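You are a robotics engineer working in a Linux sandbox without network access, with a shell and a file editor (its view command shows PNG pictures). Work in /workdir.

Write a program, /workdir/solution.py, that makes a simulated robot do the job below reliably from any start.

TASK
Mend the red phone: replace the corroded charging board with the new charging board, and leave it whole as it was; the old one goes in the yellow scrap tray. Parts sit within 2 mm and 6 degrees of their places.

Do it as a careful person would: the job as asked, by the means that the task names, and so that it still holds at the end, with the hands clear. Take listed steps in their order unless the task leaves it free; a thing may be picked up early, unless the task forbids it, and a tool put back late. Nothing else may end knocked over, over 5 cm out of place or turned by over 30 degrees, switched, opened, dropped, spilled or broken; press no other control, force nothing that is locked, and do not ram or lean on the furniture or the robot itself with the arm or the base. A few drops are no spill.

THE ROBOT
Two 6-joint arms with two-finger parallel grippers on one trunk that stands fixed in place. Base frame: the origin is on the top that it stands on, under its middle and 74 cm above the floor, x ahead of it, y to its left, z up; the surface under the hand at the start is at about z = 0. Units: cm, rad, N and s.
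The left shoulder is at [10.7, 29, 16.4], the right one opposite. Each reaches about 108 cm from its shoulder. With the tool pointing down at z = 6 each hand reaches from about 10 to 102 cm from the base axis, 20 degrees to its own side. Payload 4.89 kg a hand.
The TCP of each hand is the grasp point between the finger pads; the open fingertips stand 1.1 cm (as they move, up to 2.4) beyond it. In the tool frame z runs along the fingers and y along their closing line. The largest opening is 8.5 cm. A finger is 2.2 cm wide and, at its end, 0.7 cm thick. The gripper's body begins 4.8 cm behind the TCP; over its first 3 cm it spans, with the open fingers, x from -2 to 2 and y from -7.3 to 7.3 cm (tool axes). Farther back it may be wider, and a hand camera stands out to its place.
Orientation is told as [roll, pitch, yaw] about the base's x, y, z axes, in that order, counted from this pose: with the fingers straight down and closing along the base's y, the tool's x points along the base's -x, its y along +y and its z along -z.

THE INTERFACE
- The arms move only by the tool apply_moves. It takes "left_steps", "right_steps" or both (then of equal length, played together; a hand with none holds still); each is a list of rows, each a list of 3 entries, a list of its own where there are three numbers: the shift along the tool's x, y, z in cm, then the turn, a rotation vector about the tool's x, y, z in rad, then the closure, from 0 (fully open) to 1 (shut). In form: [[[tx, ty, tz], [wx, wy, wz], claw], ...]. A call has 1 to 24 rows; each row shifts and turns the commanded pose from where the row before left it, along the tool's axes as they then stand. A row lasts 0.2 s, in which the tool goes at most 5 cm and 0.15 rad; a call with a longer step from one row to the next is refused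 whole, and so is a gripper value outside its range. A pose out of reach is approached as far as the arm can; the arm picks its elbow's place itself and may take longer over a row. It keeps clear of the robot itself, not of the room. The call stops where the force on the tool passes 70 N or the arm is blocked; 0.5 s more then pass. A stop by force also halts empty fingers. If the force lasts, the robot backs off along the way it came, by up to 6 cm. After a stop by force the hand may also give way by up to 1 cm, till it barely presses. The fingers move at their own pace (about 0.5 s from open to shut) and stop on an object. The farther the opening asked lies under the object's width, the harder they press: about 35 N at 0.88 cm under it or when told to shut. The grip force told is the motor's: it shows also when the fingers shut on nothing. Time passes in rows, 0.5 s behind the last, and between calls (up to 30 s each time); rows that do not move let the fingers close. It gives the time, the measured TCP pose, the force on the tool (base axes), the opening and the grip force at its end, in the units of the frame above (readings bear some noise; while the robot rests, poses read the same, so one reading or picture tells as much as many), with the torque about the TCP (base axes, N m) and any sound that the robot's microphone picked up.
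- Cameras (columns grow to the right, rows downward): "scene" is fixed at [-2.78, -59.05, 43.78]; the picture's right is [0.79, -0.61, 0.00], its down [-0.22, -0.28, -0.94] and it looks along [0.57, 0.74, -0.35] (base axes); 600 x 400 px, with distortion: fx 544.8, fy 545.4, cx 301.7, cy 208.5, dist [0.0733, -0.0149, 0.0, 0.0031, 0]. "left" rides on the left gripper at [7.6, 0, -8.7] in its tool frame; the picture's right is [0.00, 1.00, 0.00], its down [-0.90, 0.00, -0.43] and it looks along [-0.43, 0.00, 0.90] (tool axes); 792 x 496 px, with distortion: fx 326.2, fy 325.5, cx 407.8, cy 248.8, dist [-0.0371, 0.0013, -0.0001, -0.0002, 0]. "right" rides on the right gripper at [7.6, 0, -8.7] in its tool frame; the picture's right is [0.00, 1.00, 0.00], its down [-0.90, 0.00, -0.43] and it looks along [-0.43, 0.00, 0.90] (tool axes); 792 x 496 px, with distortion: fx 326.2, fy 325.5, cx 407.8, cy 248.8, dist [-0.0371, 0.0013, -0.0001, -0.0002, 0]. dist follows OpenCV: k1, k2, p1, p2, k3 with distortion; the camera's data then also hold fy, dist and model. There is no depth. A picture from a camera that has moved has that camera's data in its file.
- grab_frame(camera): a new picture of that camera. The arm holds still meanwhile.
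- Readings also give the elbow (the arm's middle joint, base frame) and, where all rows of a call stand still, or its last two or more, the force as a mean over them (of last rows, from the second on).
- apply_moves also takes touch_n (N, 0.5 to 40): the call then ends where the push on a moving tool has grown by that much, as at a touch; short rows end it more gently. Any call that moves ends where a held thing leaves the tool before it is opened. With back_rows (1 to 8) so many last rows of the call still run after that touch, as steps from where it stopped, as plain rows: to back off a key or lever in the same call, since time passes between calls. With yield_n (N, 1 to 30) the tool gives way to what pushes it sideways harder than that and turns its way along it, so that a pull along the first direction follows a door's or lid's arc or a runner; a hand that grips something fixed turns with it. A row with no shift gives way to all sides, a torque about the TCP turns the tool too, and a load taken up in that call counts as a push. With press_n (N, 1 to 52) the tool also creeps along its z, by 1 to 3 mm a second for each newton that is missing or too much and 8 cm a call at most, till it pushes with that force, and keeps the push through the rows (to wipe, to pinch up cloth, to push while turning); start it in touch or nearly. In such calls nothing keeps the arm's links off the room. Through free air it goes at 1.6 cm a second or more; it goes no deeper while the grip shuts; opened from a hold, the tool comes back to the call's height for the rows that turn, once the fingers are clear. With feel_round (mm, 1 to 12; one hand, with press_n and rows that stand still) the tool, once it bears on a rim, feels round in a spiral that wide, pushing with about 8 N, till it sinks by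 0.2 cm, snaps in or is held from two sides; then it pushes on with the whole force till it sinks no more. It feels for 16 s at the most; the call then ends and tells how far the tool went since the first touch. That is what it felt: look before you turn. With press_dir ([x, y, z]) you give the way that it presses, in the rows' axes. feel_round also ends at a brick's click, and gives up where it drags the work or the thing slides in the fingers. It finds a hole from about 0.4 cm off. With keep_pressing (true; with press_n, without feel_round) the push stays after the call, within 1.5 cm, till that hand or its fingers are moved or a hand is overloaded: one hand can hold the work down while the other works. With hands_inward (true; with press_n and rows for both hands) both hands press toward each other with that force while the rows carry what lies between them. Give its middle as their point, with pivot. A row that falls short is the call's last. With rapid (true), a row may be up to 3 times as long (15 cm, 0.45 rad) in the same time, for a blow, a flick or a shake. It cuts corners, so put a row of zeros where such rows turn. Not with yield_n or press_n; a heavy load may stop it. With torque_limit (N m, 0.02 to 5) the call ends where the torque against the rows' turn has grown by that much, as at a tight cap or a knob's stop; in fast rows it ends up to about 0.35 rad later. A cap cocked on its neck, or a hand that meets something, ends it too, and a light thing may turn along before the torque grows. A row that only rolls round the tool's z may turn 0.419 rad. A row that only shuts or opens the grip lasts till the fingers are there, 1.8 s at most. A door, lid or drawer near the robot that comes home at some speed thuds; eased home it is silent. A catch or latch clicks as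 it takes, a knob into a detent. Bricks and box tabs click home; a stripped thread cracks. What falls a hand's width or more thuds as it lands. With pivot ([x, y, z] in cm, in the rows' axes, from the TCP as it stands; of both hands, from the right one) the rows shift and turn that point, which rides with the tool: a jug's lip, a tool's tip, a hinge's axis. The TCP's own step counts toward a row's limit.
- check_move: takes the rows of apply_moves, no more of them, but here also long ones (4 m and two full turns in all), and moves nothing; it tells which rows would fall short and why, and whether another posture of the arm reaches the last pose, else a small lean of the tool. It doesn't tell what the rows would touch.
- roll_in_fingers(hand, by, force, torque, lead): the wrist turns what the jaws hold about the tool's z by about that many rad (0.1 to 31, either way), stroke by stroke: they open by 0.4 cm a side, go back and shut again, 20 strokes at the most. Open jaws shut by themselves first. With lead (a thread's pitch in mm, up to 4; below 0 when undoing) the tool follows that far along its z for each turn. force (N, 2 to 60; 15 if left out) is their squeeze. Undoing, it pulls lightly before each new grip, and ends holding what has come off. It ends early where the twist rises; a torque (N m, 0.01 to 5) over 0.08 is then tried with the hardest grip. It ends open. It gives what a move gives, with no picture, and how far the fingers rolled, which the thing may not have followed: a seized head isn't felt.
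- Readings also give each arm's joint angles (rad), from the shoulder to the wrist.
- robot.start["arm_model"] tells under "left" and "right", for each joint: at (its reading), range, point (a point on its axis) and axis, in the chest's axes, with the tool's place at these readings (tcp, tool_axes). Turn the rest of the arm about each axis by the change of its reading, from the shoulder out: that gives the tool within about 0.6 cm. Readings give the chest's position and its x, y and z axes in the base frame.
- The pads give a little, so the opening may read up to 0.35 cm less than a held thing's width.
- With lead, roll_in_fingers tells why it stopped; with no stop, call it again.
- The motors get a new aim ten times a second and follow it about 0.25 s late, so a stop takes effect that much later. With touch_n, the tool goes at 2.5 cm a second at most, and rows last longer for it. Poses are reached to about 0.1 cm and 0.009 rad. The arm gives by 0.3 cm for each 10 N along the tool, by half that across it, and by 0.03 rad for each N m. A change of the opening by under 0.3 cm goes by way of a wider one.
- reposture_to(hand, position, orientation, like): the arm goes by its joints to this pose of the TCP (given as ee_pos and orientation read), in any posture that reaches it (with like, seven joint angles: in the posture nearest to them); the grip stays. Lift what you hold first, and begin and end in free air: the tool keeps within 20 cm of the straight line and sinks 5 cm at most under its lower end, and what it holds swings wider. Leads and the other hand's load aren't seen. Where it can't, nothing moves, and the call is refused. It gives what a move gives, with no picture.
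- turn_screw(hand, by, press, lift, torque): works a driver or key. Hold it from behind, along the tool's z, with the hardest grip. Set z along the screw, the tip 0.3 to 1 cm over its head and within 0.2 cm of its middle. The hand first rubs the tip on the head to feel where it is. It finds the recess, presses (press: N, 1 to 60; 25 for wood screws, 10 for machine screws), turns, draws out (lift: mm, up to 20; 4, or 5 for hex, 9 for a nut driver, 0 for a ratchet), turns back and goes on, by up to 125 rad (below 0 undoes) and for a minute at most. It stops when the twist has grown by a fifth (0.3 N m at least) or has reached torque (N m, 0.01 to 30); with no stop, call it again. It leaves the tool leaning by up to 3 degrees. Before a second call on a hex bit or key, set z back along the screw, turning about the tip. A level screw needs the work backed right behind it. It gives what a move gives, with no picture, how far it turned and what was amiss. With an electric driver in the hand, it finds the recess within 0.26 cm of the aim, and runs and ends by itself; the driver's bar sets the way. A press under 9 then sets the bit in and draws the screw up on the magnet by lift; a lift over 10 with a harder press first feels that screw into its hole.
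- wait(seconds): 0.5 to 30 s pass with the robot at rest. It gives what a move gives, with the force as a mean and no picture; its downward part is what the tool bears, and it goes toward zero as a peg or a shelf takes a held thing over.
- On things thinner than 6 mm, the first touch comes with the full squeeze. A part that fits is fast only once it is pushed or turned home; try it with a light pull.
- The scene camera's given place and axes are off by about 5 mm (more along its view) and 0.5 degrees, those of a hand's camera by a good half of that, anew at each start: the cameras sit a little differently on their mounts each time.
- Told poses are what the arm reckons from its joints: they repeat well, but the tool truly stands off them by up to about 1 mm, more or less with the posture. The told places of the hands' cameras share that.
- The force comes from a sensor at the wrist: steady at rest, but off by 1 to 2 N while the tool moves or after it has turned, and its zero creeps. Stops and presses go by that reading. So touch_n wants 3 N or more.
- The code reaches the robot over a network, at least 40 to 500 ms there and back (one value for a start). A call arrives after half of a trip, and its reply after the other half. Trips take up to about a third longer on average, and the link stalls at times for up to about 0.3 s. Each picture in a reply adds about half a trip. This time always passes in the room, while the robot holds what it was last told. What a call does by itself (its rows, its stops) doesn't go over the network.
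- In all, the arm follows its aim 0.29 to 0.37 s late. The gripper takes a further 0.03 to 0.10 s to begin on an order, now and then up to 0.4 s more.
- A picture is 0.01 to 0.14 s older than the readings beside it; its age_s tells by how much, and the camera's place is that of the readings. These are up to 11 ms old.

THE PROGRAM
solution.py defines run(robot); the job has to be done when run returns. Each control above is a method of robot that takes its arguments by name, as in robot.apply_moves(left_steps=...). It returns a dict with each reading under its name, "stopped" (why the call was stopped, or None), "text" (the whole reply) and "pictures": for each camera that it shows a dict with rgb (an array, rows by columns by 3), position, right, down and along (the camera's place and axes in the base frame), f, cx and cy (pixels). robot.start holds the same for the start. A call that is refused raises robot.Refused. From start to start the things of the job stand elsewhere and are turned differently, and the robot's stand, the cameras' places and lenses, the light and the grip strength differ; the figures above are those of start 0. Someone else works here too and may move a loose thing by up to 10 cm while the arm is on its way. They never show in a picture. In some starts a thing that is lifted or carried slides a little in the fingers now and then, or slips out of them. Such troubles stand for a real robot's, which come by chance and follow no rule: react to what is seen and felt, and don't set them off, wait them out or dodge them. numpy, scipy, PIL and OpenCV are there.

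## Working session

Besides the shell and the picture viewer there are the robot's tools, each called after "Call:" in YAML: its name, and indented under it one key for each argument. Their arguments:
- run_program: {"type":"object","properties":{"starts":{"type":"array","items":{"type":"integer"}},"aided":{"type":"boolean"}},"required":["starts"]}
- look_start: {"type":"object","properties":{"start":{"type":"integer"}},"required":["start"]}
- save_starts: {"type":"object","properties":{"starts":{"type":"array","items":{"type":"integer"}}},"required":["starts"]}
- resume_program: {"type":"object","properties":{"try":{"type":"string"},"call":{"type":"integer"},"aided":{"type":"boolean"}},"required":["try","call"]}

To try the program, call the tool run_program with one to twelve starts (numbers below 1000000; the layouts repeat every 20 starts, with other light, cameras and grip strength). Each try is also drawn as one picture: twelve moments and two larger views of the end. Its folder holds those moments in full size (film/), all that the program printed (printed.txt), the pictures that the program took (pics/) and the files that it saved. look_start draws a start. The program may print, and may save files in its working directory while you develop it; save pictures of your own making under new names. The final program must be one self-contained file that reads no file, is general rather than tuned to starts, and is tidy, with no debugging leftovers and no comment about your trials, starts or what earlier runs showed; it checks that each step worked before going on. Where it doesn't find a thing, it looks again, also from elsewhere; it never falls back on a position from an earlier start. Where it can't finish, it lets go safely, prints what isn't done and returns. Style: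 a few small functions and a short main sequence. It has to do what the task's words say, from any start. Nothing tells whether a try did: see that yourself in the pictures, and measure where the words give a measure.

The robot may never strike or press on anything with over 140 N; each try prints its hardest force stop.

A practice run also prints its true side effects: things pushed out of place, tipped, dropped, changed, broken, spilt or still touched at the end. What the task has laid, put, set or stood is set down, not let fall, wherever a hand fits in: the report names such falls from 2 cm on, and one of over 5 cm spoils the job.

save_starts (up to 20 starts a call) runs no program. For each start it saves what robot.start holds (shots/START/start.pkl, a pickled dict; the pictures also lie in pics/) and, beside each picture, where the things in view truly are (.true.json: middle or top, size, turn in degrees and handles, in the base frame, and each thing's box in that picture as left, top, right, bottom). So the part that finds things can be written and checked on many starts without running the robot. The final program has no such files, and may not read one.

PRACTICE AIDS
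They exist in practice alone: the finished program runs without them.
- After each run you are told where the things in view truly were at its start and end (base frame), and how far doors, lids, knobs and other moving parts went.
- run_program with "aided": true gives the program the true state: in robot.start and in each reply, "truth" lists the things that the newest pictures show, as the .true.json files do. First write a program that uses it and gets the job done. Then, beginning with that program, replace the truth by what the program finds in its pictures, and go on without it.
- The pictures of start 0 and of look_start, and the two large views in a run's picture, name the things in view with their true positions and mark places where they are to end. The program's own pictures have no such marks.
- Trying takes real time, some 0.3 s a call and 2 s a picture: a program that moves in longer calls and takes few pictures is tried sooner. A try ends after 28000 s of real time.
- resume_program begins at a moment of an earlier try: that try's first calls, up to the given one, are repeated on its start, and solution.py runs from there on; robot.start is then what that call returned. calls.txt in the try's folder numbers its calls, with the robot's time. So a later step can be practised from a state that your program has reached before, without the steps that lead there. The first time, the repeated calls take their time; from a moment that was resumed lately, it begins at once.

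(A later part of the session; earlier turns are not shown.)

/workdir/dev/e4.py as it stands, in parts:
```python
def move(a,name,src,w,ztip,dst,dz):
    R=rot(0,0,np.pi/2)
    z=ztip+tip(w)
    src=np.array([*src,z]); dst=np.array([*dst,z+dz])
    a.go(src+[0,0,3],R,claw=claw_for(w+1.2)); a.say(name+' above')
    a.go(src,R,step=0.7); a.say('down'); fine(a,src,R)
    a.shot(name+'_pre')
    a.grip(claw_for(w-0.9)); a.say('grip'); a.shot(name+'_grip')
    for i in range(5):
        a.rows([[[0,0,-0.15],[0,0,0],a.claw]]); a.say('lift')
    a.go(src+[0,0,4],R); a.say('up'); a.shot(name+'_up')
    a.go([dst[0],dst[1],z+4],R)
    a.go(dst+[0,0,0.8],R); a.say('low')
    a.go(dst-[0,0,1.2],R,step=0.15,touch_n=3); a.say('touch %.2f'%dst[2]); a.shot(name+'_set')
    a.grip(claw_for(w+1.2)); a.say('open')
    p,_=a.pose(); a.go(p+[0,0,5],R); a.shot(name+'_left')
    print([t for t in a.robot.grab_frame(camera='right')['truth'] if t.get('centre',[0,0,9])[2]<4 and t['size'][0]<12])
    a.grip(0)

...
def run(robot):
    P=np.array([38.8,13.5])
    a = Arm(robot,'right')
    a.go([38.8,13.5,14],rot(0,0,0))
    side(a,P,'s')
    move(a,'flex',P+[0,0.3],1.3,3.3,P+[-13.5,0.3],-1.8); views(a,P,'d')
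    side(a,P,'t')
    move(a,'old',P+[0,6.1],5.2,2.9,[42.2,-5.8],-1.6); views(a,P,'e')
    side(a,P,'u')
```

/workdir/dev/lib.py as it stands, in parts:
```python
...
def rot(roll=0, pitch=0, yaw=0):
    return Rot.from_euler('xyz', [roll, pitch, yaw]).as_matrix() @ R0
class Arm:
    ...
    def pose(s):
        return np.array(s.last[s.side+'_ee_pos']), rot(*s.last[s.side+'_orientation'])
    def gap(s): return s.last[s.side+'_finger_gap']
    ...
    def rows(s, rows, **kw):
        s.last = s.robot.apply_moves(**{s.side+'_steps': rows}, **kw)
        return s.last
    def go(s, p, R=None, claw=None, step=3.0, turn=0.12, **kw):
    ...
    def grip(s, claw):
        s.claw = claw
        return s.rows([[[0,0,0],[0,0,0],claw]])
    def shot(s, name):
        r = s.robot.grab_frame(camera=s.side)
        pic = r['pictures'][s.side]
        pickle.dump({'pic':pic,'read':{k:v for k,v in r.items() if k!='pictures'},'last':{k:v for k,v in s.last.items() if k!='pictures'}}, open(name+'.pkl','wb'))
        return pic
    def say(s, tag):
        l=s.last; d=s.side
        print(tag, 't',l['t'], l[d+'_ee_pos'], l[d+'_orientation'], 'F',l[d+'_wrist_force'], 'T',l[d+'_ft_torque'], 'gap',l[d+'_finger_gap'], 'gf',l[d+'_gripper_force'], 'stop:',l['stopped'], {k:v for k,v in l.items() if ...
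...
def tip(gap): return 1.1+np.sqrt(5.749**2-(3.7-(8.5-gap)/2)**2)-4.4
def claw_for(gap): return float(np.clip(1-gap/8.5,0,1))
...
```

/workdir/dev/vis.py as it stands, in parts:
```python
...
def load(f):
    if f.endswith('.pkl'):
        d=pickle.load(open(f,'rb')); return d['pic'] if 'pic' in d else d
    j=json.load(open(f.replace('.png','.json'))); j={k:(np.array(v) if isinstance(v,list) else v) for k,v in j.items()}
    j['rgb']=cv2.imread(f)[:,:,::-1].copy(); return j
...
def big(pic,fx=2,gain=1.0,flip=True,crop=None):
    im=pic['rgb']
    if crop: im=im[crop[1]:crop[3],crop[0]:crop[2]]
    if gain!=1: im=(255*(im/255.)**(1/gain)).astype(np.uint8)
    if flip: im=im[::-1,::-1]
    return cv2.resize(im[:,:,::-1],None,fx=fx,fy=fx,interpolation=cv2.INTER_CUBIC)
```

View /workdir/dev/o2.png

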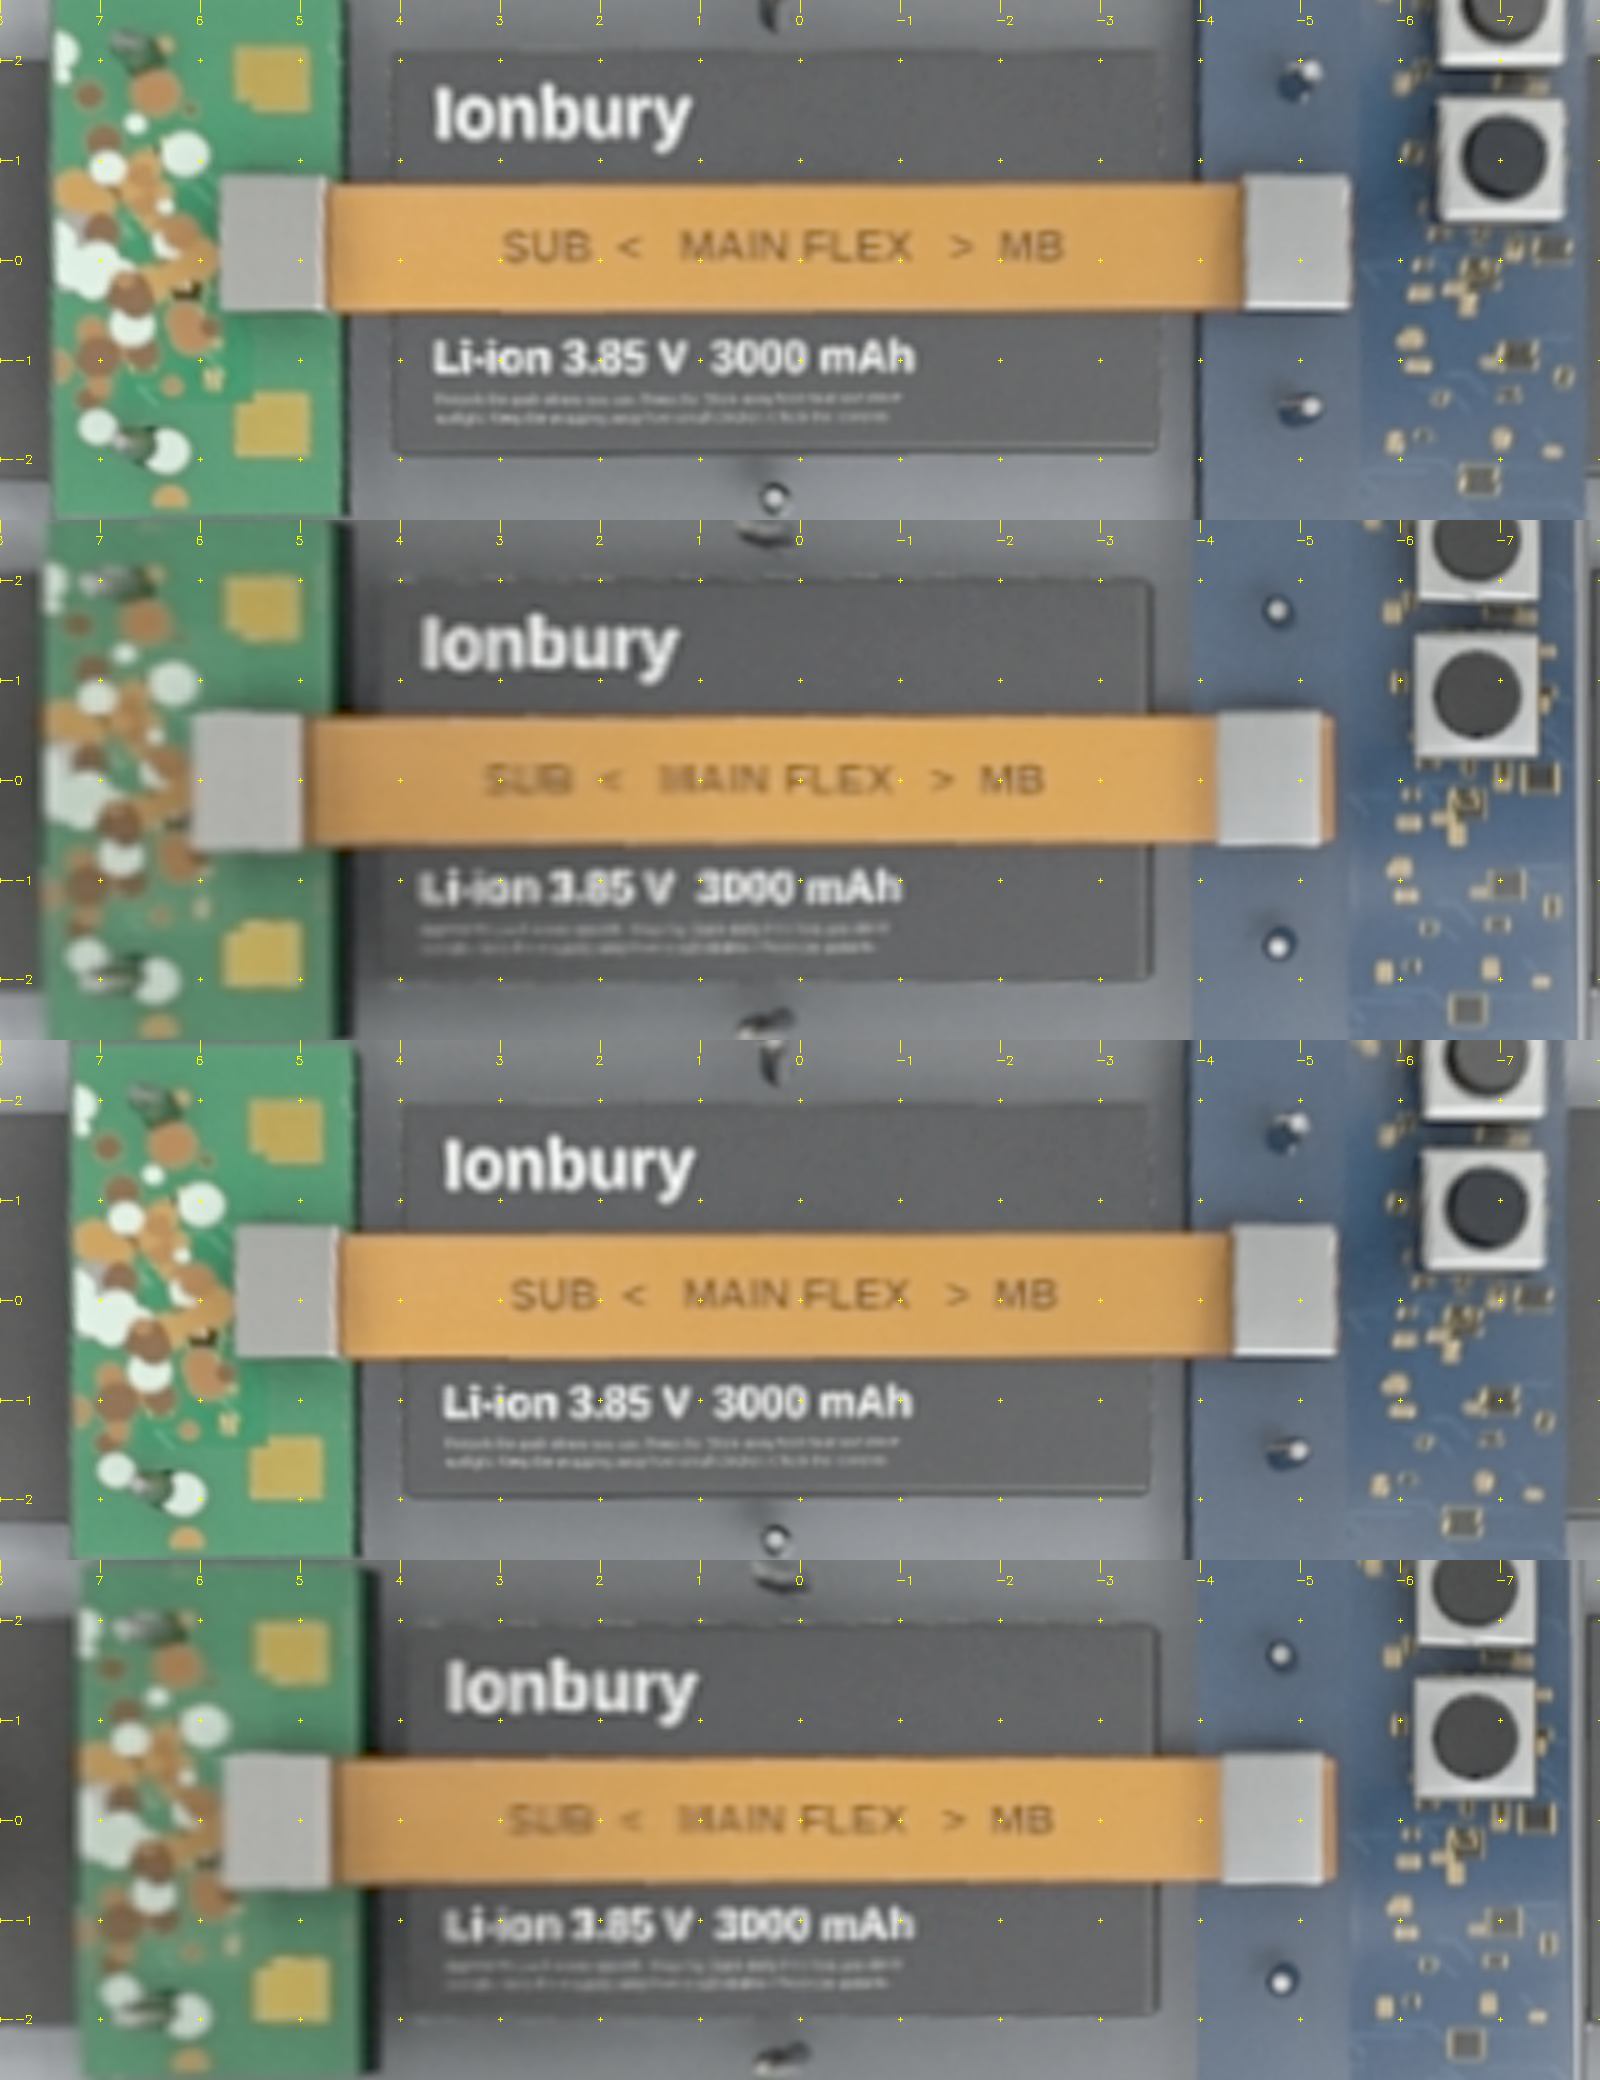

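```bash
cd /workdir; python3 - <<'EOF'
s=open('dev/e4.py').read()
s=s.replace("    move(a,'flex',P+[0,0.3],1.3,3.3,","""    R=rot(0,0,np.pi/2)
    a.go([38.8,13.8,9],R,claw=claw_for(2.5)); a.go([38.8,13.8,6.4],R); a.say('pre')
    a.go([38.8,13.8,5.0],R,step=0.08,touch_n=3); a.say('battery'); zt=a.pose()[0][2]-tip(a.gap()); print('battery top',zt)
    move(a,'flex',P+[0,0.3],1.3,zt+0.08,""")
open('dev/e4.py','w').write(s)
EOF
cat dev/lib.py dev/e4.py > solution.py
```

```text
(no output)
```

Call:
resume_program:
  try: "runs/005_start0"
  call: 127
  aided: true

```text
start 0: the program ran to its end; ended at 257 s after 75 calls; force stops 0; side effects: none; picture: runs/006_start0/film.png
truly, at the start (base frame, cm): new charging board middle [27.8, -9.5, 1.7], turned -90.0 degrees; red back shell middle [38.8, 13.5, 3.9], turned -90.0 degrees; fix scrap top [42.2, -5.8, 1.2], turned 80.0 degrees; phone repair leaflet middle [64.2, 11.9, 13.3], turned -90.0 degrees; yellow scrap tray middle [42.2, -5.8, 1.9], turned 80.0 degrees; clamped phone middle [38.8, 13.5, 2.3], turned -90.0 degrees
truly, at the end (base frame, cm): new charging board middle [27.8, -9.5, 1.7], turned -90.0 degrees; brown flex strip middle [38.8, 13.8, 3.3], turned -90.0 degrees; black speaker module middle [27.8, 21.0, 1.1], turned -90.0 degrees; silver connector cover middle [27.8, 0.0, 1.8], turned -90.0 degrees; grey charging coil middle [27.7, 28.2, 1.7], turned -90.0 degrees; red back shell middle [40.7, 35.1, 2.3], turned -90.0 degrees; corroded charging board middle [38.8, 19.6, 3.0], turned -90.0 degrees; fix scrap top [41.5, -5.2, 1.2], turned 82.0 degrees; clamped phone middle [38.8, 13.5, 2.3], turned -90.0 degrees; green repair board middle [36.8, 13.5, 0.8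], turned -90.0 degrees; yellow scrap tray middle [41.5, -5.2, 1.9], turned 82.0 degrees; phone repair leaflet middle [64.2, 11.9, 13.3], turned -90.0 degrees
 221.8 [38.78, 19.56, 4.99] [-0.009, -0.002, 1.572] F [0.0, -0.3, -0.5] T [0.04, -0.02, -0.03] gap 6.41 gf 0.0 stop: None {}
  fine t 222.8 [38.75, 19.56, 4.98] [0.004, 0.0, 1.573] F [0.3, 0.1, -0.3] T [-0.04, 0.01, -0.03] gap 6.41 gf 0.1 stop: None {}
grip t 224.3 [38.82, 19.6, 5.37] [0.002, -0.002, 1.573] F [0.9, -0.9, 7.1] T [0.0, 0.16, -0.01] gap 4.32 gf 0.8 stop: None {}
lift t 225.5 [38.83, 19.6, 5.37] [0.002, 0.0, 1.573] F [-0.3, -2.0, 6.5] T [-0.03, 0.13, -0.02] gap 4.35 gf 0.8 stop: None {}
lift t 226.5 [38.83, 19.62, 5.38] [0.002, 0.0, 1.573] F [-0.2, -0.8, 3.0] T [0.02, 0.04, -0.02] gap 4.32 gf 0.1 stop: None {}
lift t 227.5 [38.83, 19.62, 5.39] [0.004, 0.0, 1.573] F [0.6, -0.6, 0.5] T [0.07, 0.07, 0.0] gap 4.32 gf 0.0 stop: None {}
lift t 228.5 [38.81, 19.61, 5.57] [0.004, 0.0, 1.573] F [0.2, -0.3, 0.2] T [0.02, 0.0, -0.02] gap 4.32 gf 0.0 stop: None {}
lift t 229.5 [38.8, 19.63, 5.66] [0.004, 0.0, 1.573] F [0.4, 0.4, -0.3] T [-0.07, 0.04, -0.03] gap 4.32 gf 0.1 stop: None {}
up t 230.7 [38.76, 19.55, 9.05] [0.004, 0.0, 1.573] F [0.2, -0.5, 0.3] T [0.06, 0.02, -0.02] gap 4.32 gf 0.2 stop: None {}
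low t 234.7 [42.17, -5.79, 4.18] [-0.002, 0.002, 1.572] F [0.0, 0.4, -0.2] T [-0.06, -0.02, 0.0] gap 4.32 gf 0.0 stop: None {}
touch 3.37 t 237.1 [42.18, -5.82, 3.37] [-0.002, 0.002, 1.572] F [0.3, 0.4, 1.4] T [-0.05, 0.03, -0.01] gap 4.32 gf 0.1 stop: stopped in row 9 (right hand): the force on the tool changed by as much as was asked; the commanded pose now lies on the row's line, as far along as the tool got {}
open t 238.6 [42.18, -5.82, 3.35] [-0.003, 0.002, 1.572] F [0.4, 0.0, 0.2] T [0.0, 0.05, 0.0] gap 6.41 gf 0.1 stop: None {}
[{'name': 'new charging board', 'centre': [27.8, -9.5, 1.7], 'size': [2.8, 5.2, 0.4], 'yaw': -90.0, 'tilt': 0, 'foot_top_z': [1.5, 1.9]}, {'name': 'brown flex strip', 'centre': [38.8, 13.8, 3.3], 'size': [11.0, 1.3, 0.7], 'yaw': -90.0, 'tilt': 0, 'foot_top_z': [2.9, 3.7]}, {'name': 'black speaker module', 'centre': [27.8, 21.0, 1.1], 'size': [3.1, 5.6, 0.7], 'yaw': -90.0, 'tilt': 0, 'foot_top_z': [0.8, 1.5]}, {'name': 'silver connector cover', 'centre': [27.8, 0.0, 1.8], 'size': [1.8, 4.4, 0.7], 'yaw': -90.0, 'tilt': 0, 'foot_top_z': [1.5, 2.2]}, {'name': 'grey charging coil', 'centre': [27.7, 28.2, 1.7], 'size': [7.0, 5.7, 1.0], 'yaw': -90.0, 'tilt': 8, 'foot_top_z': [0.8, 2.6]}, {'name': 'corroded charging board', 'centre': [38.8, 19.6, 3.0], 'size': [2.8, 5.2, 0.4], 'yaw': -90.0, 'tilt': 0, 'foot_top_z': [2.8, 3.2]}]
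```

```bash
cd /workdir; grep -vE '^\[' runs/006_start0/printed.txt | sed 's/stopped in row.*got/TOUCH/' | cut -c1-220;  python3 -c "
import sys; sys.path.insert(0,'dev')
from vis import *
r='runs/006_start0/'
cv2.imwrite('dev/o.png',np.vstack([big(load(r+f's{k}.pkl'),4,1.4,crop=(200,60,620,300)) for k in (0,1)]))
cv2.imwrite('dev/o2.png',np.vstack([np.hstack([big(load(r+f'{n}_{k}.pkl'),1,1.4,crop=(180,100,640,496)) for k in ('pre','grip','up','set')]) for n in ('flex','old')]))
"; cat runs/006_start0/calls.txt | tail -78 | tr '\n' ';'
```

```text
pre t 170.3 [38.82, 13.77, 6.36] [-0.002, -0.002, 1.576] F [-0.3, 0.3, 1.0] T [-0.07, -0.04, 0.01] gap 2.52 gf 0.0 stop: None {}
battery t 173.7 [38.87, 13.8, 5.61] [0.0, 0.0, 1.576] F [0.5, -0.3, -0.2] T [0.04, 0.1, -0.02] gap 2.52 gf 0.1 stop: TOUCH {}
battery top 3.205010867670299
flex above t 174.9 [38.76, 13.85, 8.69] [-0.002, -0.002, 1.567] F [0.5, -0.3, -1.7] T [0.05, 0.07, -0.03] gap 2.52 gf 0.0 stop: None {}
down t 176.7 [38.84, 13.78, 5.79] [0.0, 0.0, 1.567] F [0.3, -0.2, -0.3] T [0.04, 0.04, 0.0] gap 2.52 gf 0.0 stop: None {}
  fine t 177.7 [38.77, 13.84, 5.68] [0.003, 0.005, 1.574] F [0.4, -0.5, 0.2] T [0.08, 0.04, -0.02] gap 2.52 gf 0.1 stop: None {}
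  fine t 178.7 [38.82, 13.79, 5.77] [-0.002, -0.002, 1.576] F [-0.1, -0.1, -1.1] T [0.02, -0.01, -0.01] gap 2.52 gf 0.0 stop: None {}
  fine t 179.6 [38.82, 13.79, 5.77] [-0.001, -0.002, 1.567] F [0.0, -0.3, -0.7] T [0.04, 0.0, 0.0] gap 2.52 gf 0.1 stop: None {}
grip t 181.7 [38.79, 13.79, 5.75] [0.0, 0.0, 1.567] F [-0.1, 0.4, -0.8] T [-0.04, 0.01, -0.02] gap 0.32 gf 0.0 stop: None {}
lift t 183.0 [38.79, 13.76, 5.84] [0.0, 0.0, 1.567] F [0.1, -0.3, -1.3] T [0.05, 0.02, -0.02] gap 0.41 gf 0.1 stop: None {}
lift t 184.0 [38.78, 13.78, 6.07] [0.0, 0.0, 1.567] F [-1.0, 0.3, -0.8] T [-0.04, -0.14, -0.03] gap 0.41 gf 0.0 stop: None {}
lift t 184.9 [38.8, 13.79, 6.16] [0.0, 0.0, 1.567] F [-0.2, 0.5, -0.9] T [-0.06, -0.04, -0.03] gap 0.41 gf 0.0 stop: None {}
lift t 185.9 [38.8, 13.79, 6.34] [0.0, 0.0, 1.567] F [0.2, -0.1, -1.0] T [0.01, 0.02, -0.03] gap 0.41 gf 0.0 stop: None {}
lift t 186.9 [38.8, 13.78, 6.45] [0.0, 0.0, 1.567] F [0.0, 0.1, -1.2] T [-0.03, 0.0, -0.02] gap 0.41 gf 0.1 stop: None {}
up t 188.1 [38.79, 13.75, 9.72] [0.0, 0.0, 1.567] F [0.3, 0.3, -1.1] T [-0.06, 0.05, -0.02] gap 0.41 gf 0.1 stop: None {}
low t 191.3 [25.28, 13.8, 4.74] [0.0, 0.0, 1.576] F [0.5, 0.2, -0.9] T [-0.01, 0.08, 0.01] gap 0.41 gf 0.1 stop: None {}
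touch 3.93 t 194.8 [25.32, 13.78, 3.17] [0.0, 0.0, 1.576] F [0.2, -0.8, 1.2] T [0.03, 0.01, -0.01] gap 0.41 gf 0.0 stop: TOUCH {}
open t 196.2 [25.32, 13.78, 3.16] [0.0, 0.0, 1.576] F [0.8, -0.2, 0.3] T [0.01, 0.09, -0.02] gap 2.49 gf 0.1 stop: None {}
old above t 218.1 [38.82, 19.6, 7.95] [0.003, 0.0, 1.574] F [-0.2, 0.7, -0.2] T [-0.11, -0.04, -0.02] gap 6.41 gf 0.0 stop: None {}
down t 219.9 [38.84, 19.64, 4.89] [0.003, 0.001, 1.573] F [0.7, -0.7, 0.7] T [0.09, 0.11, -0.02] gap 6.41 gf 0.1 stop: None {}
  fine t 220.9 [38.82, 19.64, 4.99] [0.003, 0.0, 1.564] F [1.3, 0.1, 0.5] T [-0.02, 0.18, -0.02] gap 6.41 gf 0.0 stop: None {}
  fine t 221.8 [38.78, 19.56, 4.99] [-0.009, -0.002, 1.572] F [0.0, -0.3, -0.5] T [0.04, -0.02, -0.03] gap 6.41 gf 0.0 stop: None {}
  fine t 222.8 [38.75, 19.56, 4.98] [0.004, 0.0, 1.573] F [0.3, 0.1, -0.3] T [-0.04, 0.01, -0.03] gap 6.41 gf 0.1 stop: None {}
grip t 224.3 [38.82, 19.6, 5.37] [0.002, -0.002, 1.573] F [0.9, -0.9, 7.1] T [0.0, 0.16, -0.01] gap 4.32 gf 0.8 stop: None {}
lift t 225.5 [38.83, 19.6, 5.37] [0.002, 0.0, 1.573] F [-0.3, -2.0, 6.5] T [-0.03, 0.13, -0.02] gap 4.35 gf 0.8 stop: None {}
lift t 226.5 [38.83, 19.62, 5.38] [0.002, 0.0, 1.573] F [-0.2, -0.8, 3.0] T [0.02, 0.04, -0.02] gap 4.32 gf 0.1 stop: None {}
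lift t 227.5 [38.83, 19.62, 5.39] [0.004, 0.0, 1.573] F [0.6, -0.6, 0.5] T [0.07, 0.07, 0.0] gap 4.32 gf 0.0 stop: None {}
lift t 228.5 [38.81, 19.61, 5.57] [0.004, 0.0, 1.573] F [0.2, -0.3, 0.2] T [0.02, 0.0, -0.02] gap 4.32 gf 0.0 stop: None {}
lift t 229.5 [38.8, 19.63, 5.66] [0.004, 0.0, 1.573] F [0.4, 0.4, -0.3] T [-0.07, 0.04, -0.03] gap 4.32 gf 0.1 stop: None {}
up t 230.7 [38.76, 19.55, 9.05] [0.004, 0.0, 1.573] F [0.2, -0.5, 0.3] T [0.06, 0.02, -0.02] gap 4.32 gf 0.2 stop: None {}
low t 234.7 [42.17, -5.79, 4.18] [-0.002, 0.002, 1.572] F [0.0, 0.4, -0.2] T [-0.06, -0.02, 0.0] gap 4.32 gf 0.0 stop: None {}
touch 3.37 t 237.1 [42.18, -5.82, 3.37] [-0.002, 0.002, 1.572] F [0.3, 0.4, 1.4] T [-0.05, 0.03, -0.01] gap 4.32 gf 0.1 stop: TOUCH {}
open t 238.6 [42.18, -5.82, 3.35] [-0.003, 0.002, 1.572] F [0.4, 0.0, 0.2] T [0.0, 0.05, 0.0] gap 6.41 gf 0.1 stop: None {}
125 152.3 s grab_frame;126 156.0 s apply_moves;127 156.2 s grab_frame;128 159.9 s apply_moves;129 161.9 s apply_moves;130 162.1 s grab_frame;131 163.3 s apply_moves;132 163.5 s grab_frame;133 165.8 s apply_moves;134 169.4 s apply_moves;135 170.3 s apply_moves;136 173.7 s apply_moves;137 174.9 s apply_moves;138 176.7 s apply_moves;139 177.7 s apply_moves;140 178.7 s apply_moves;141 179.6 s apply_moves;142 179.8 s grab_frame;143 181.7 s apply_moves;144 181.9 s grab_frame;145 183.0 s apply_moves;146 184.0 s apply_moves;147 184.9 s apply_moves;148 185.9 s apply_moves;149 186.9 s apply_moves;150 188.1 s apply_moves;151 188.2 s grab_frame;152 190.1 s apply_moves;153 191.3 s apply_moves;154 194.8 s apply_moves;155 194.9 s grab_frame;156 196.2 s apply_moves;157 197.4 s apply_moves;158 197.6 s grab_frame;159 197.8 s grab_frame;160 199.3 s apply_moves;161 202.9 s apply_moves;162 203.1 s grab_frame;163 206.7 s apply_moves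;164 206.9 s grab_frame;165 210.6 s apply_moves;166 210.8 s grab_frame;167 212.1 s apply_moves;168 212.2 s grab_frame;169 214.5 s apply_moves;170 218.1 s apply_moves;171 219.9 s apply_moves;172 220.9 s apply_moves;173 221.8 s apply_moves;174 222.8 s apply_moves;175 223.0 s grab_frame;176 224.3 s apply_moves;177 224.4 s grab_frame;178 225.5 s apply_moves;179 226.5 s apply_moves;180 227.5 s apply_moves;181 228.5 s apply_moves;182 229.5 s apply_moves;183 230.7 s apply_moves;184 230.9 s grab_frame;185 233.5 s apply_moves;186 234.7 s apply_moves;187 237.1 s apply_moves;188 237.3 s grab_frame;189 238.6 s apply_moves;190 239.7 s apply_moves;191 239.9 s grab_frame;192 240.2 s grab_frame;193 241.7 s apply_moves;194 245.2 s apply_moves;195 245.4 s grab_frame;196 249.1 s apply_moves;197 249.3 s grab_frame;198 253.0 s apply_moves;199 253.1 s grab_frame;200 254.4 s apply_moves;201 254.6 s grab_frame;202 256.9 s apply_moves;
```

View /workdir/dev/o.png

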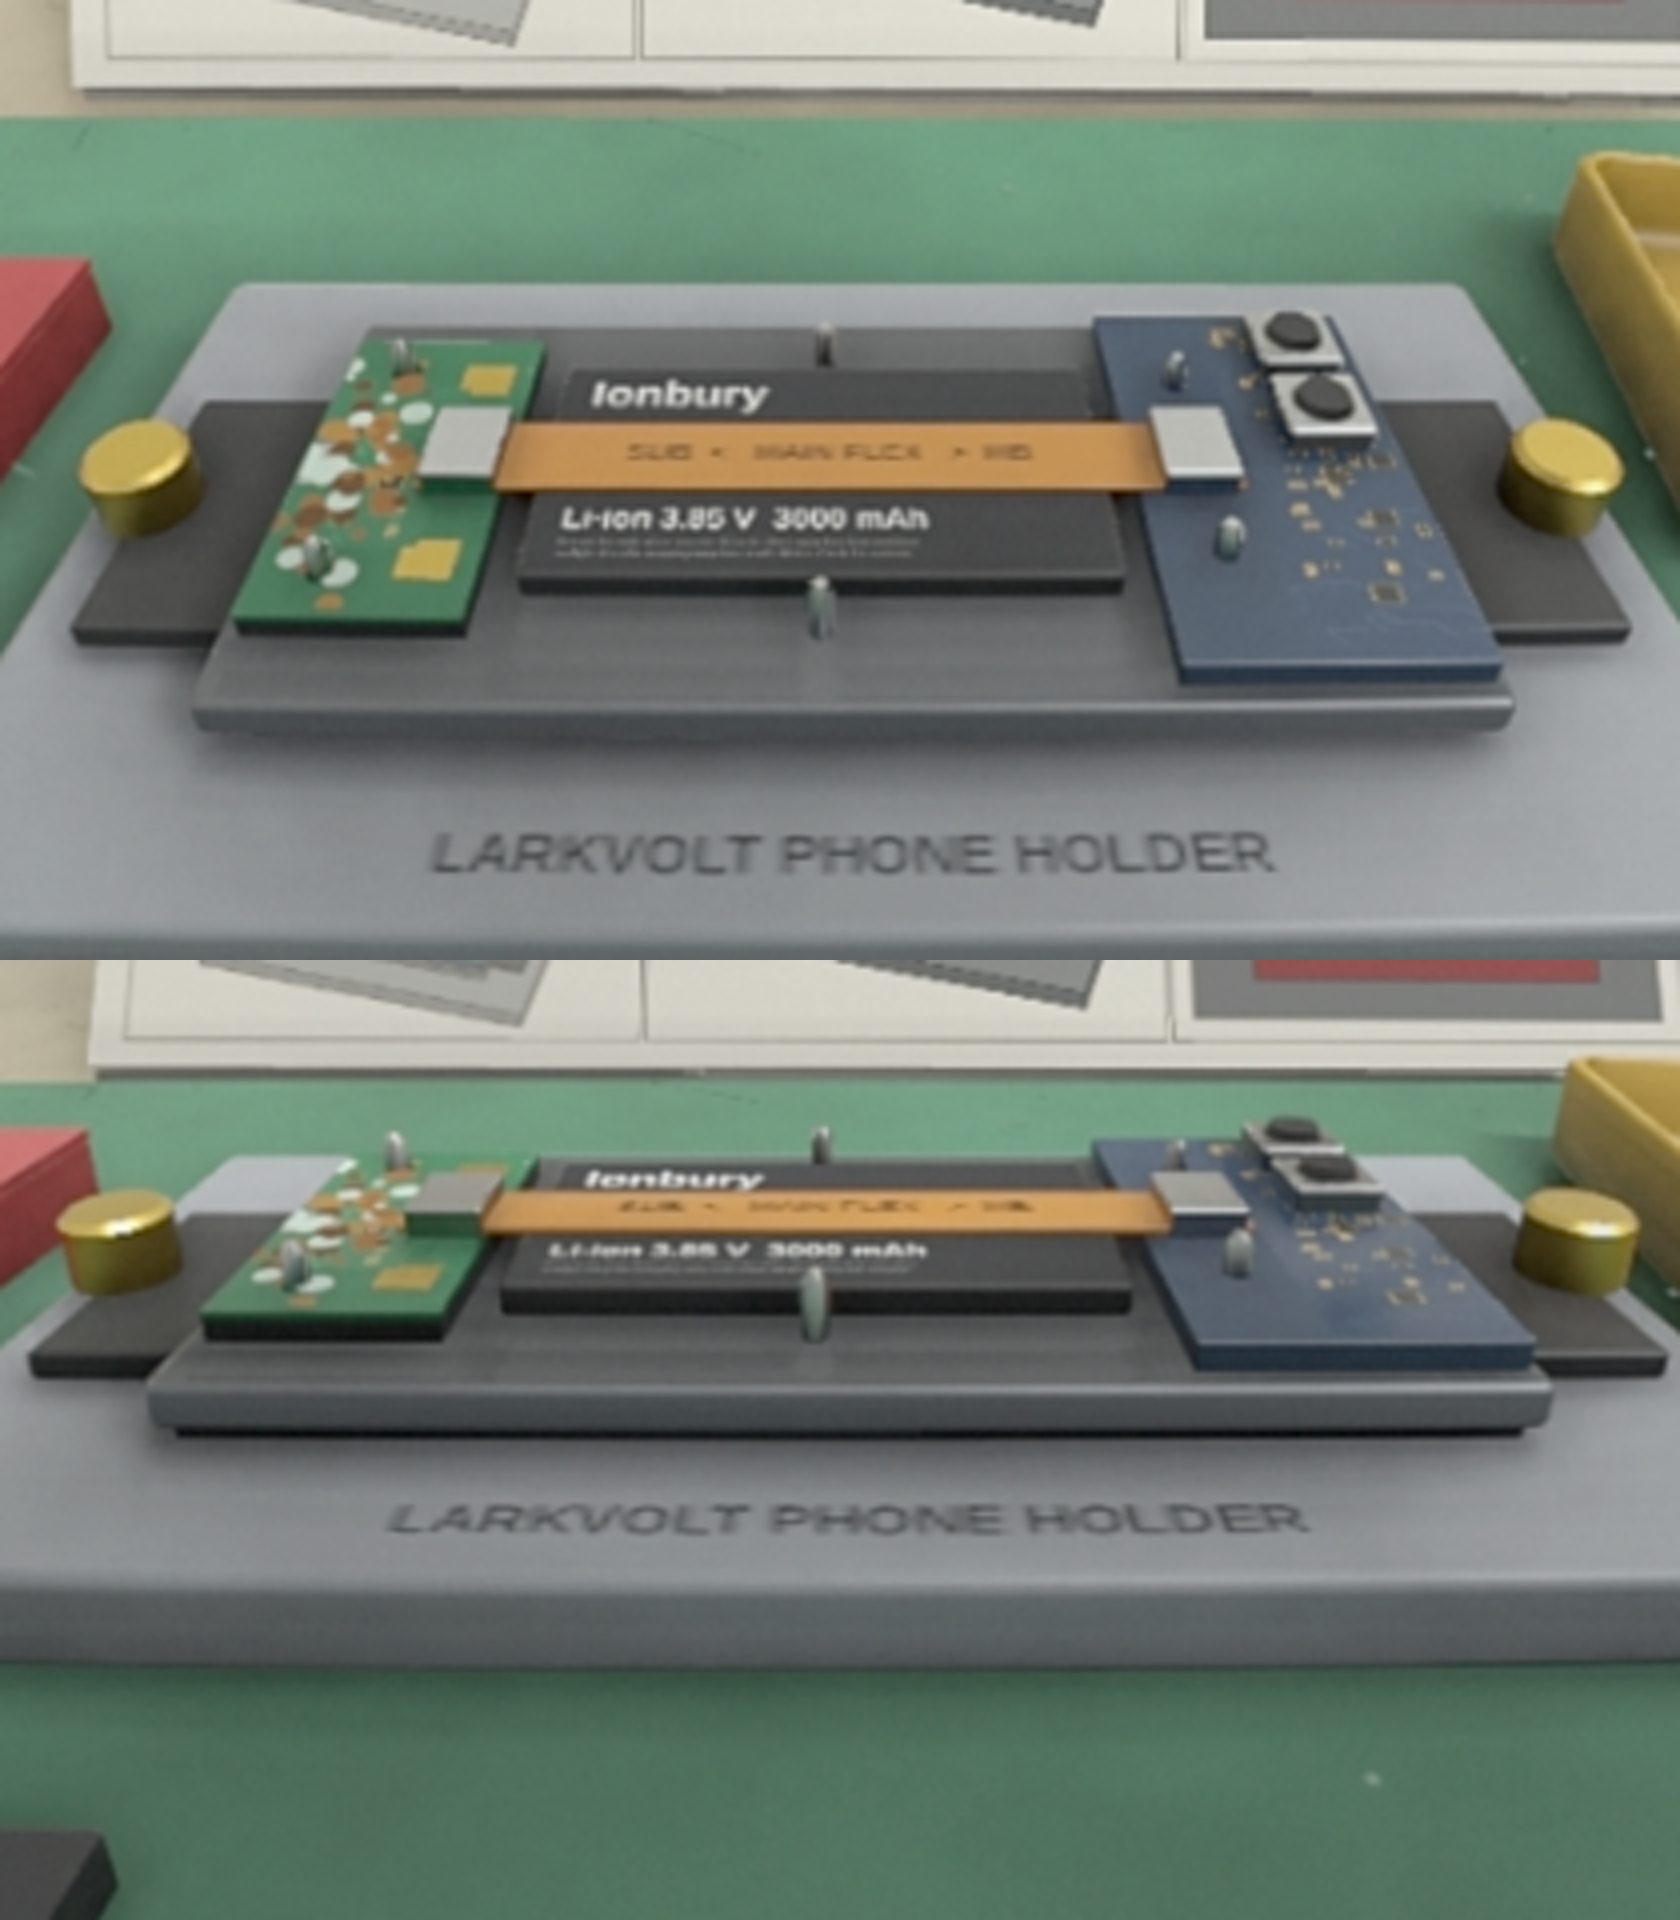

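View /workdir/dev/o2.png

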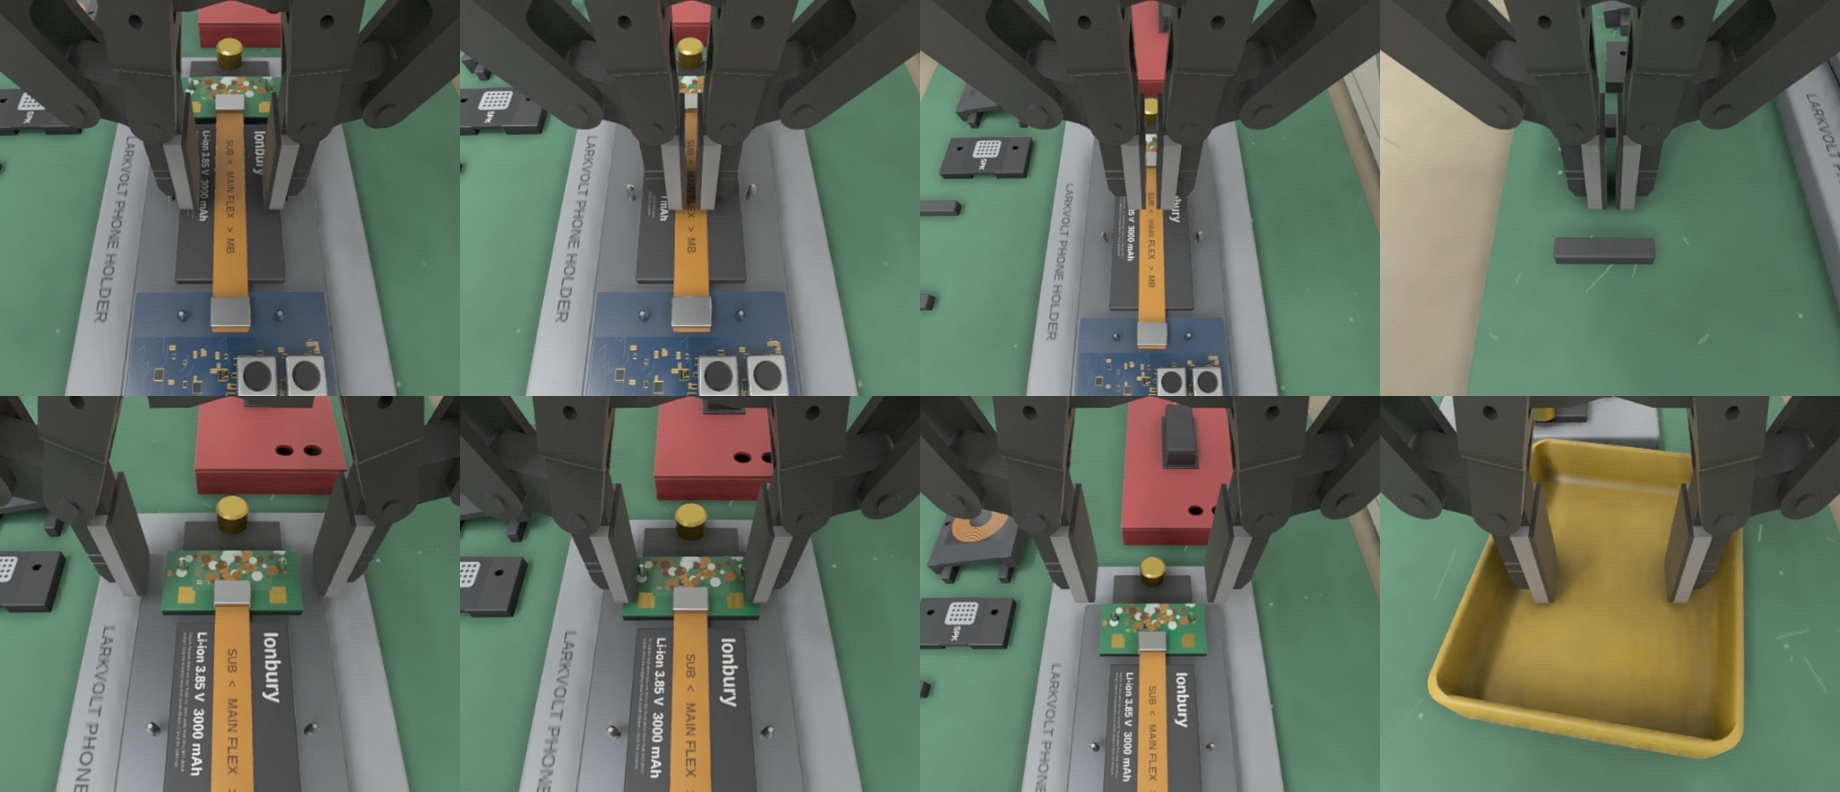

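```bash
cd /workdir; cat > dev/e5.py <<'EOF'
def run(robot):
    P=np.array([38.8,13.5])
    a = Arm(robot,'right')
    R=rot(0,0,np.pi/2)
    a.go([38.8,13.8,9],R,claw=claw_for(1.9)); a.go([38.8,13.8,6.2],R); a.say('pre')
    a.go([38.8,13.8,5.0],R,step=0.08,touch_n=3); a.say('battery')
    a.rows([[[0,0,0.1],[0,0,0],a.claw]]); a.say('pressed')
    a.grip(claw_for(0.8)); a.say('grip'); a.shot('f_grip')
    for i in range(6):
        a.rows([[[0,0,-0.15],[0,0,0],a.claw]]); a.say('lift')
    a.shot('f_up')
    if a.gap()>1.0:
        a.go([38.8,13.8,9],R); a.shot('f_up2'); print(a.last['truth']); return
    a.go([38.8,18.6,8],R,claw=claw_for(2.1)); a.go([38.8,18.6,6.2],R); a.say('pre')
    a.go([38.8,18.6,5.0],R,step=0.08,touch_n=3); a.say('board')
    a.rows([[[0,0,-0.08],[0,0,0],a.claw]]); a.say('backed')
    a.grip(claw_for(0.7)); a.say('grip'); a.shot('p_grip')
    for i in range(8):
        a.rows([[[0,0,-0.15],[0,0,0],a.claw]]); a.say('lift')
    a.shot('p_up')
    a.go([38.8,18.6,9],R); a.shot('p_up2');  print(a.last['truth'])
EOF
cat dev/lib.py dev/e5.py > solution.py
```

```text
(no output)
```

Call:
resume_program:
  try: "runs/005_start0"
  call: 127
  aided: true

```text
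start 0: the program ran to its end; ended at 187 s after 30 calls; force stops 0; side effects: fix flex is still touched; picture: runs/007_start0/film.png
truly, at the start (base frame, cm): new charging board middle [27.8, -9.5, 1.7], turned -90.0 degrees; red back shell middle [38.8, 13.5, 3.9], turned -90.0 degrees; fix scrap top [42.2, -5.8, 1.2], turned 80.0 degrees; phone repair leaflet middle [64.2, 11.9, 13.3], turned -90.0 degrees; yellow scrap tray middle [42.2, -5.8, 1.9], turned 80.0 degrees; clamped phone middle [38.8, 13.5, 2.3], turned -90.0 degrees
truly, at the end (base frame, cm): new charging board middle [27.8, -9.5, 1.7], turned -90.0 degrees; brown flex strip middle [38.8, 13.8, 6.5], turned -90.0 degrees; black speaker module middle [27.8, 21.0, 1.1], turned -90.0 degrees; silver connector cover middle [27.8, 0.0, 1.8], turned -90.0 degrees; grey charging coil middle [27.7, 28.2, 1.7], turned -90.0 degrees; red back shell middle [40.7, 35.1, 2.3], turned -90.0 degrees; corroded charging board middle [38.8, 19.6, 3.0], turned -90.0 degrees; fix scrap top [42.2, -5.8, 1.2], turned 80.0 degrees; clamped phone middle [38.8, 13.5, 2.3], turned -90.0 degrees; green repair board middle [36.8, 13.5, 0.8], turned -90.0 degrees; phone repair leaflet middle [64.2, 11.9, 13.3], turned -90.0 degrees; yellow scrap tray middle [42.2, -5.8, 1.9], turned 80.0 degrees
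[-0.002, 0.005, 1.567] F [-2.3, -1.4, -3.6] T [-0.02, 0.02, 0.03] gap 1.28 gf 21.8 stop: None {}
lift t 180.4 [38.91, 18.65, 6.15] [-0.005, 0.006, 1.567] F [-0.9, 0.0, -0.4] T [-0.02, -0.13, 0.01] gap 1.28 gf 21.4 stop: None {'heard': 'pop'}
lift t 181.4 [38.91, 18.63, 6.32] [-0.005, 0.006, 1.567] F [-0.6, 0.2, -0.6] T [-0.03, -0.08, -0.01] gap 1.28 gf 21.8 stop: None {}
lift t 182.3 [38.89, 18.65, 6.45] [-0.005, 0.006, 1.567] F [-0.5, 0.9, -0.5] T [-0.13, -0.06, -0.01] gap 1.28 gf 21.5 stop: None {}
lift t 183.3 [38.87, 18.65, 6.62] [-0.005, 0.006, 1.567] F [-0.3, -0.1, -1.5] T [0.01, -0.04, 0.0] gap 1.28 gf 22.1 stop: None {}
lift t 184.3 [38.89, 18.65, 6.74] [-0.005, 0.006, 1.567] F [-0.8, 0.1, -1.1] T [-0.02, -0.12, -0.01] gap 1.28 gf 21.5 stop: None {}
lift t 185.3 [38.88, 18.64, 6.93] [-0.005, 0.006, 1.567] F [-0.1, 0.9, -0.8] T [-0.11, -0.01, 0.0] gap 1.28 gf 22.0 stop: None {}
[{'name': 'new charging board', 'centre': [27.8, -9.5, 1.7], 'size': [2.8, 5.2, 0.4], 'yaw': -90.0, 'tilt': 0, 'foot_top_z': [1.5, 1.9]}, {'name': 'brown flex strip', 'centre': [38.8, 13.7, 6.5], 'size': [11.0, 1.3, 0.7], 'yaw': -90.0, 'tilt': 1, 'foot_top_z': [6.0, 6.9]}, {'name': 'black speaker module', 'centre': [27.8, 21.0, 1.1], 'size': [3.1, 5.6, 0.7], 'yaw': -90.0, 'tilt': 0, 'foot_top_z': [0.8, 1.5]}, {'name': 'silver connector cover', 'centre': [27.8, 0.0, 1.8], 'size': [1.8, 4.4, 0.7], 'yaw': -90.0, 'tilt': 0, 'foot_top_z': [1.5, 2.2]}, {'name': 'grey charging coil', 'centre': [27.7, 28.2, 1.7], 'size': [7.0, 5.7, 1.0], 'yaw': -90.0, 'tilt': 8, 'foot_top_z': [0.8, 2.6]}, {'name': 'red back shell', 'centre': [40.7, 35.1, 2.3], 'size': [16.2, 7.8, 2.9], 'yaw': -90.0, 'tilt': 0, 'foot_top_z': [0.8, 3.7]}, {'name': 'corroded charging board', 'centre': [38.8, 19.6, 3.0], 'size': [2.8,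 5.2, 0.4], 'yaw': -90.0, 'tilt': 0, 'foot_top_z': [2.8, 3.2]}, {'name': 'fix scrap', 'top': [42.2, -5.8, 1.2], 'size': [11.4, 8.4], 'yaw': 80.0}, {'name': 'clamped phone', 'centre': [38.8, 13.5, 2.3], 'size': [22.0, 11.6, 3.0], 'yaw': -90.0, 'tilt': 0, 'foot_top_z': [0.8, 3.8]}, {'name': 'green repair board', 'centre': [36.8, 13.5, 0.8], 'size': [80.0, 32.0, 1.5], 'yaw': -90.0, 'tilt': 0, 'foot_top_z': [0.0, 1.5]}, {'name': 'phone repair leaflet', 'centre': [64.2, 11.9, 13.3], 'size': [42.0, 19.3, 26.5], 'yaw': -90.0, 'tilt': 0, 'foot_top_z': [0.0, 26.5]}, {'name': 'yellow scrap tray', 'centre': [42.2, -5.8, 1.9], 'size': [12.0, 9.0, 2.2], 'yaw': 80.0, 'tilt': 0, 'foot_top_z': [0.8, 3.0]}]
```

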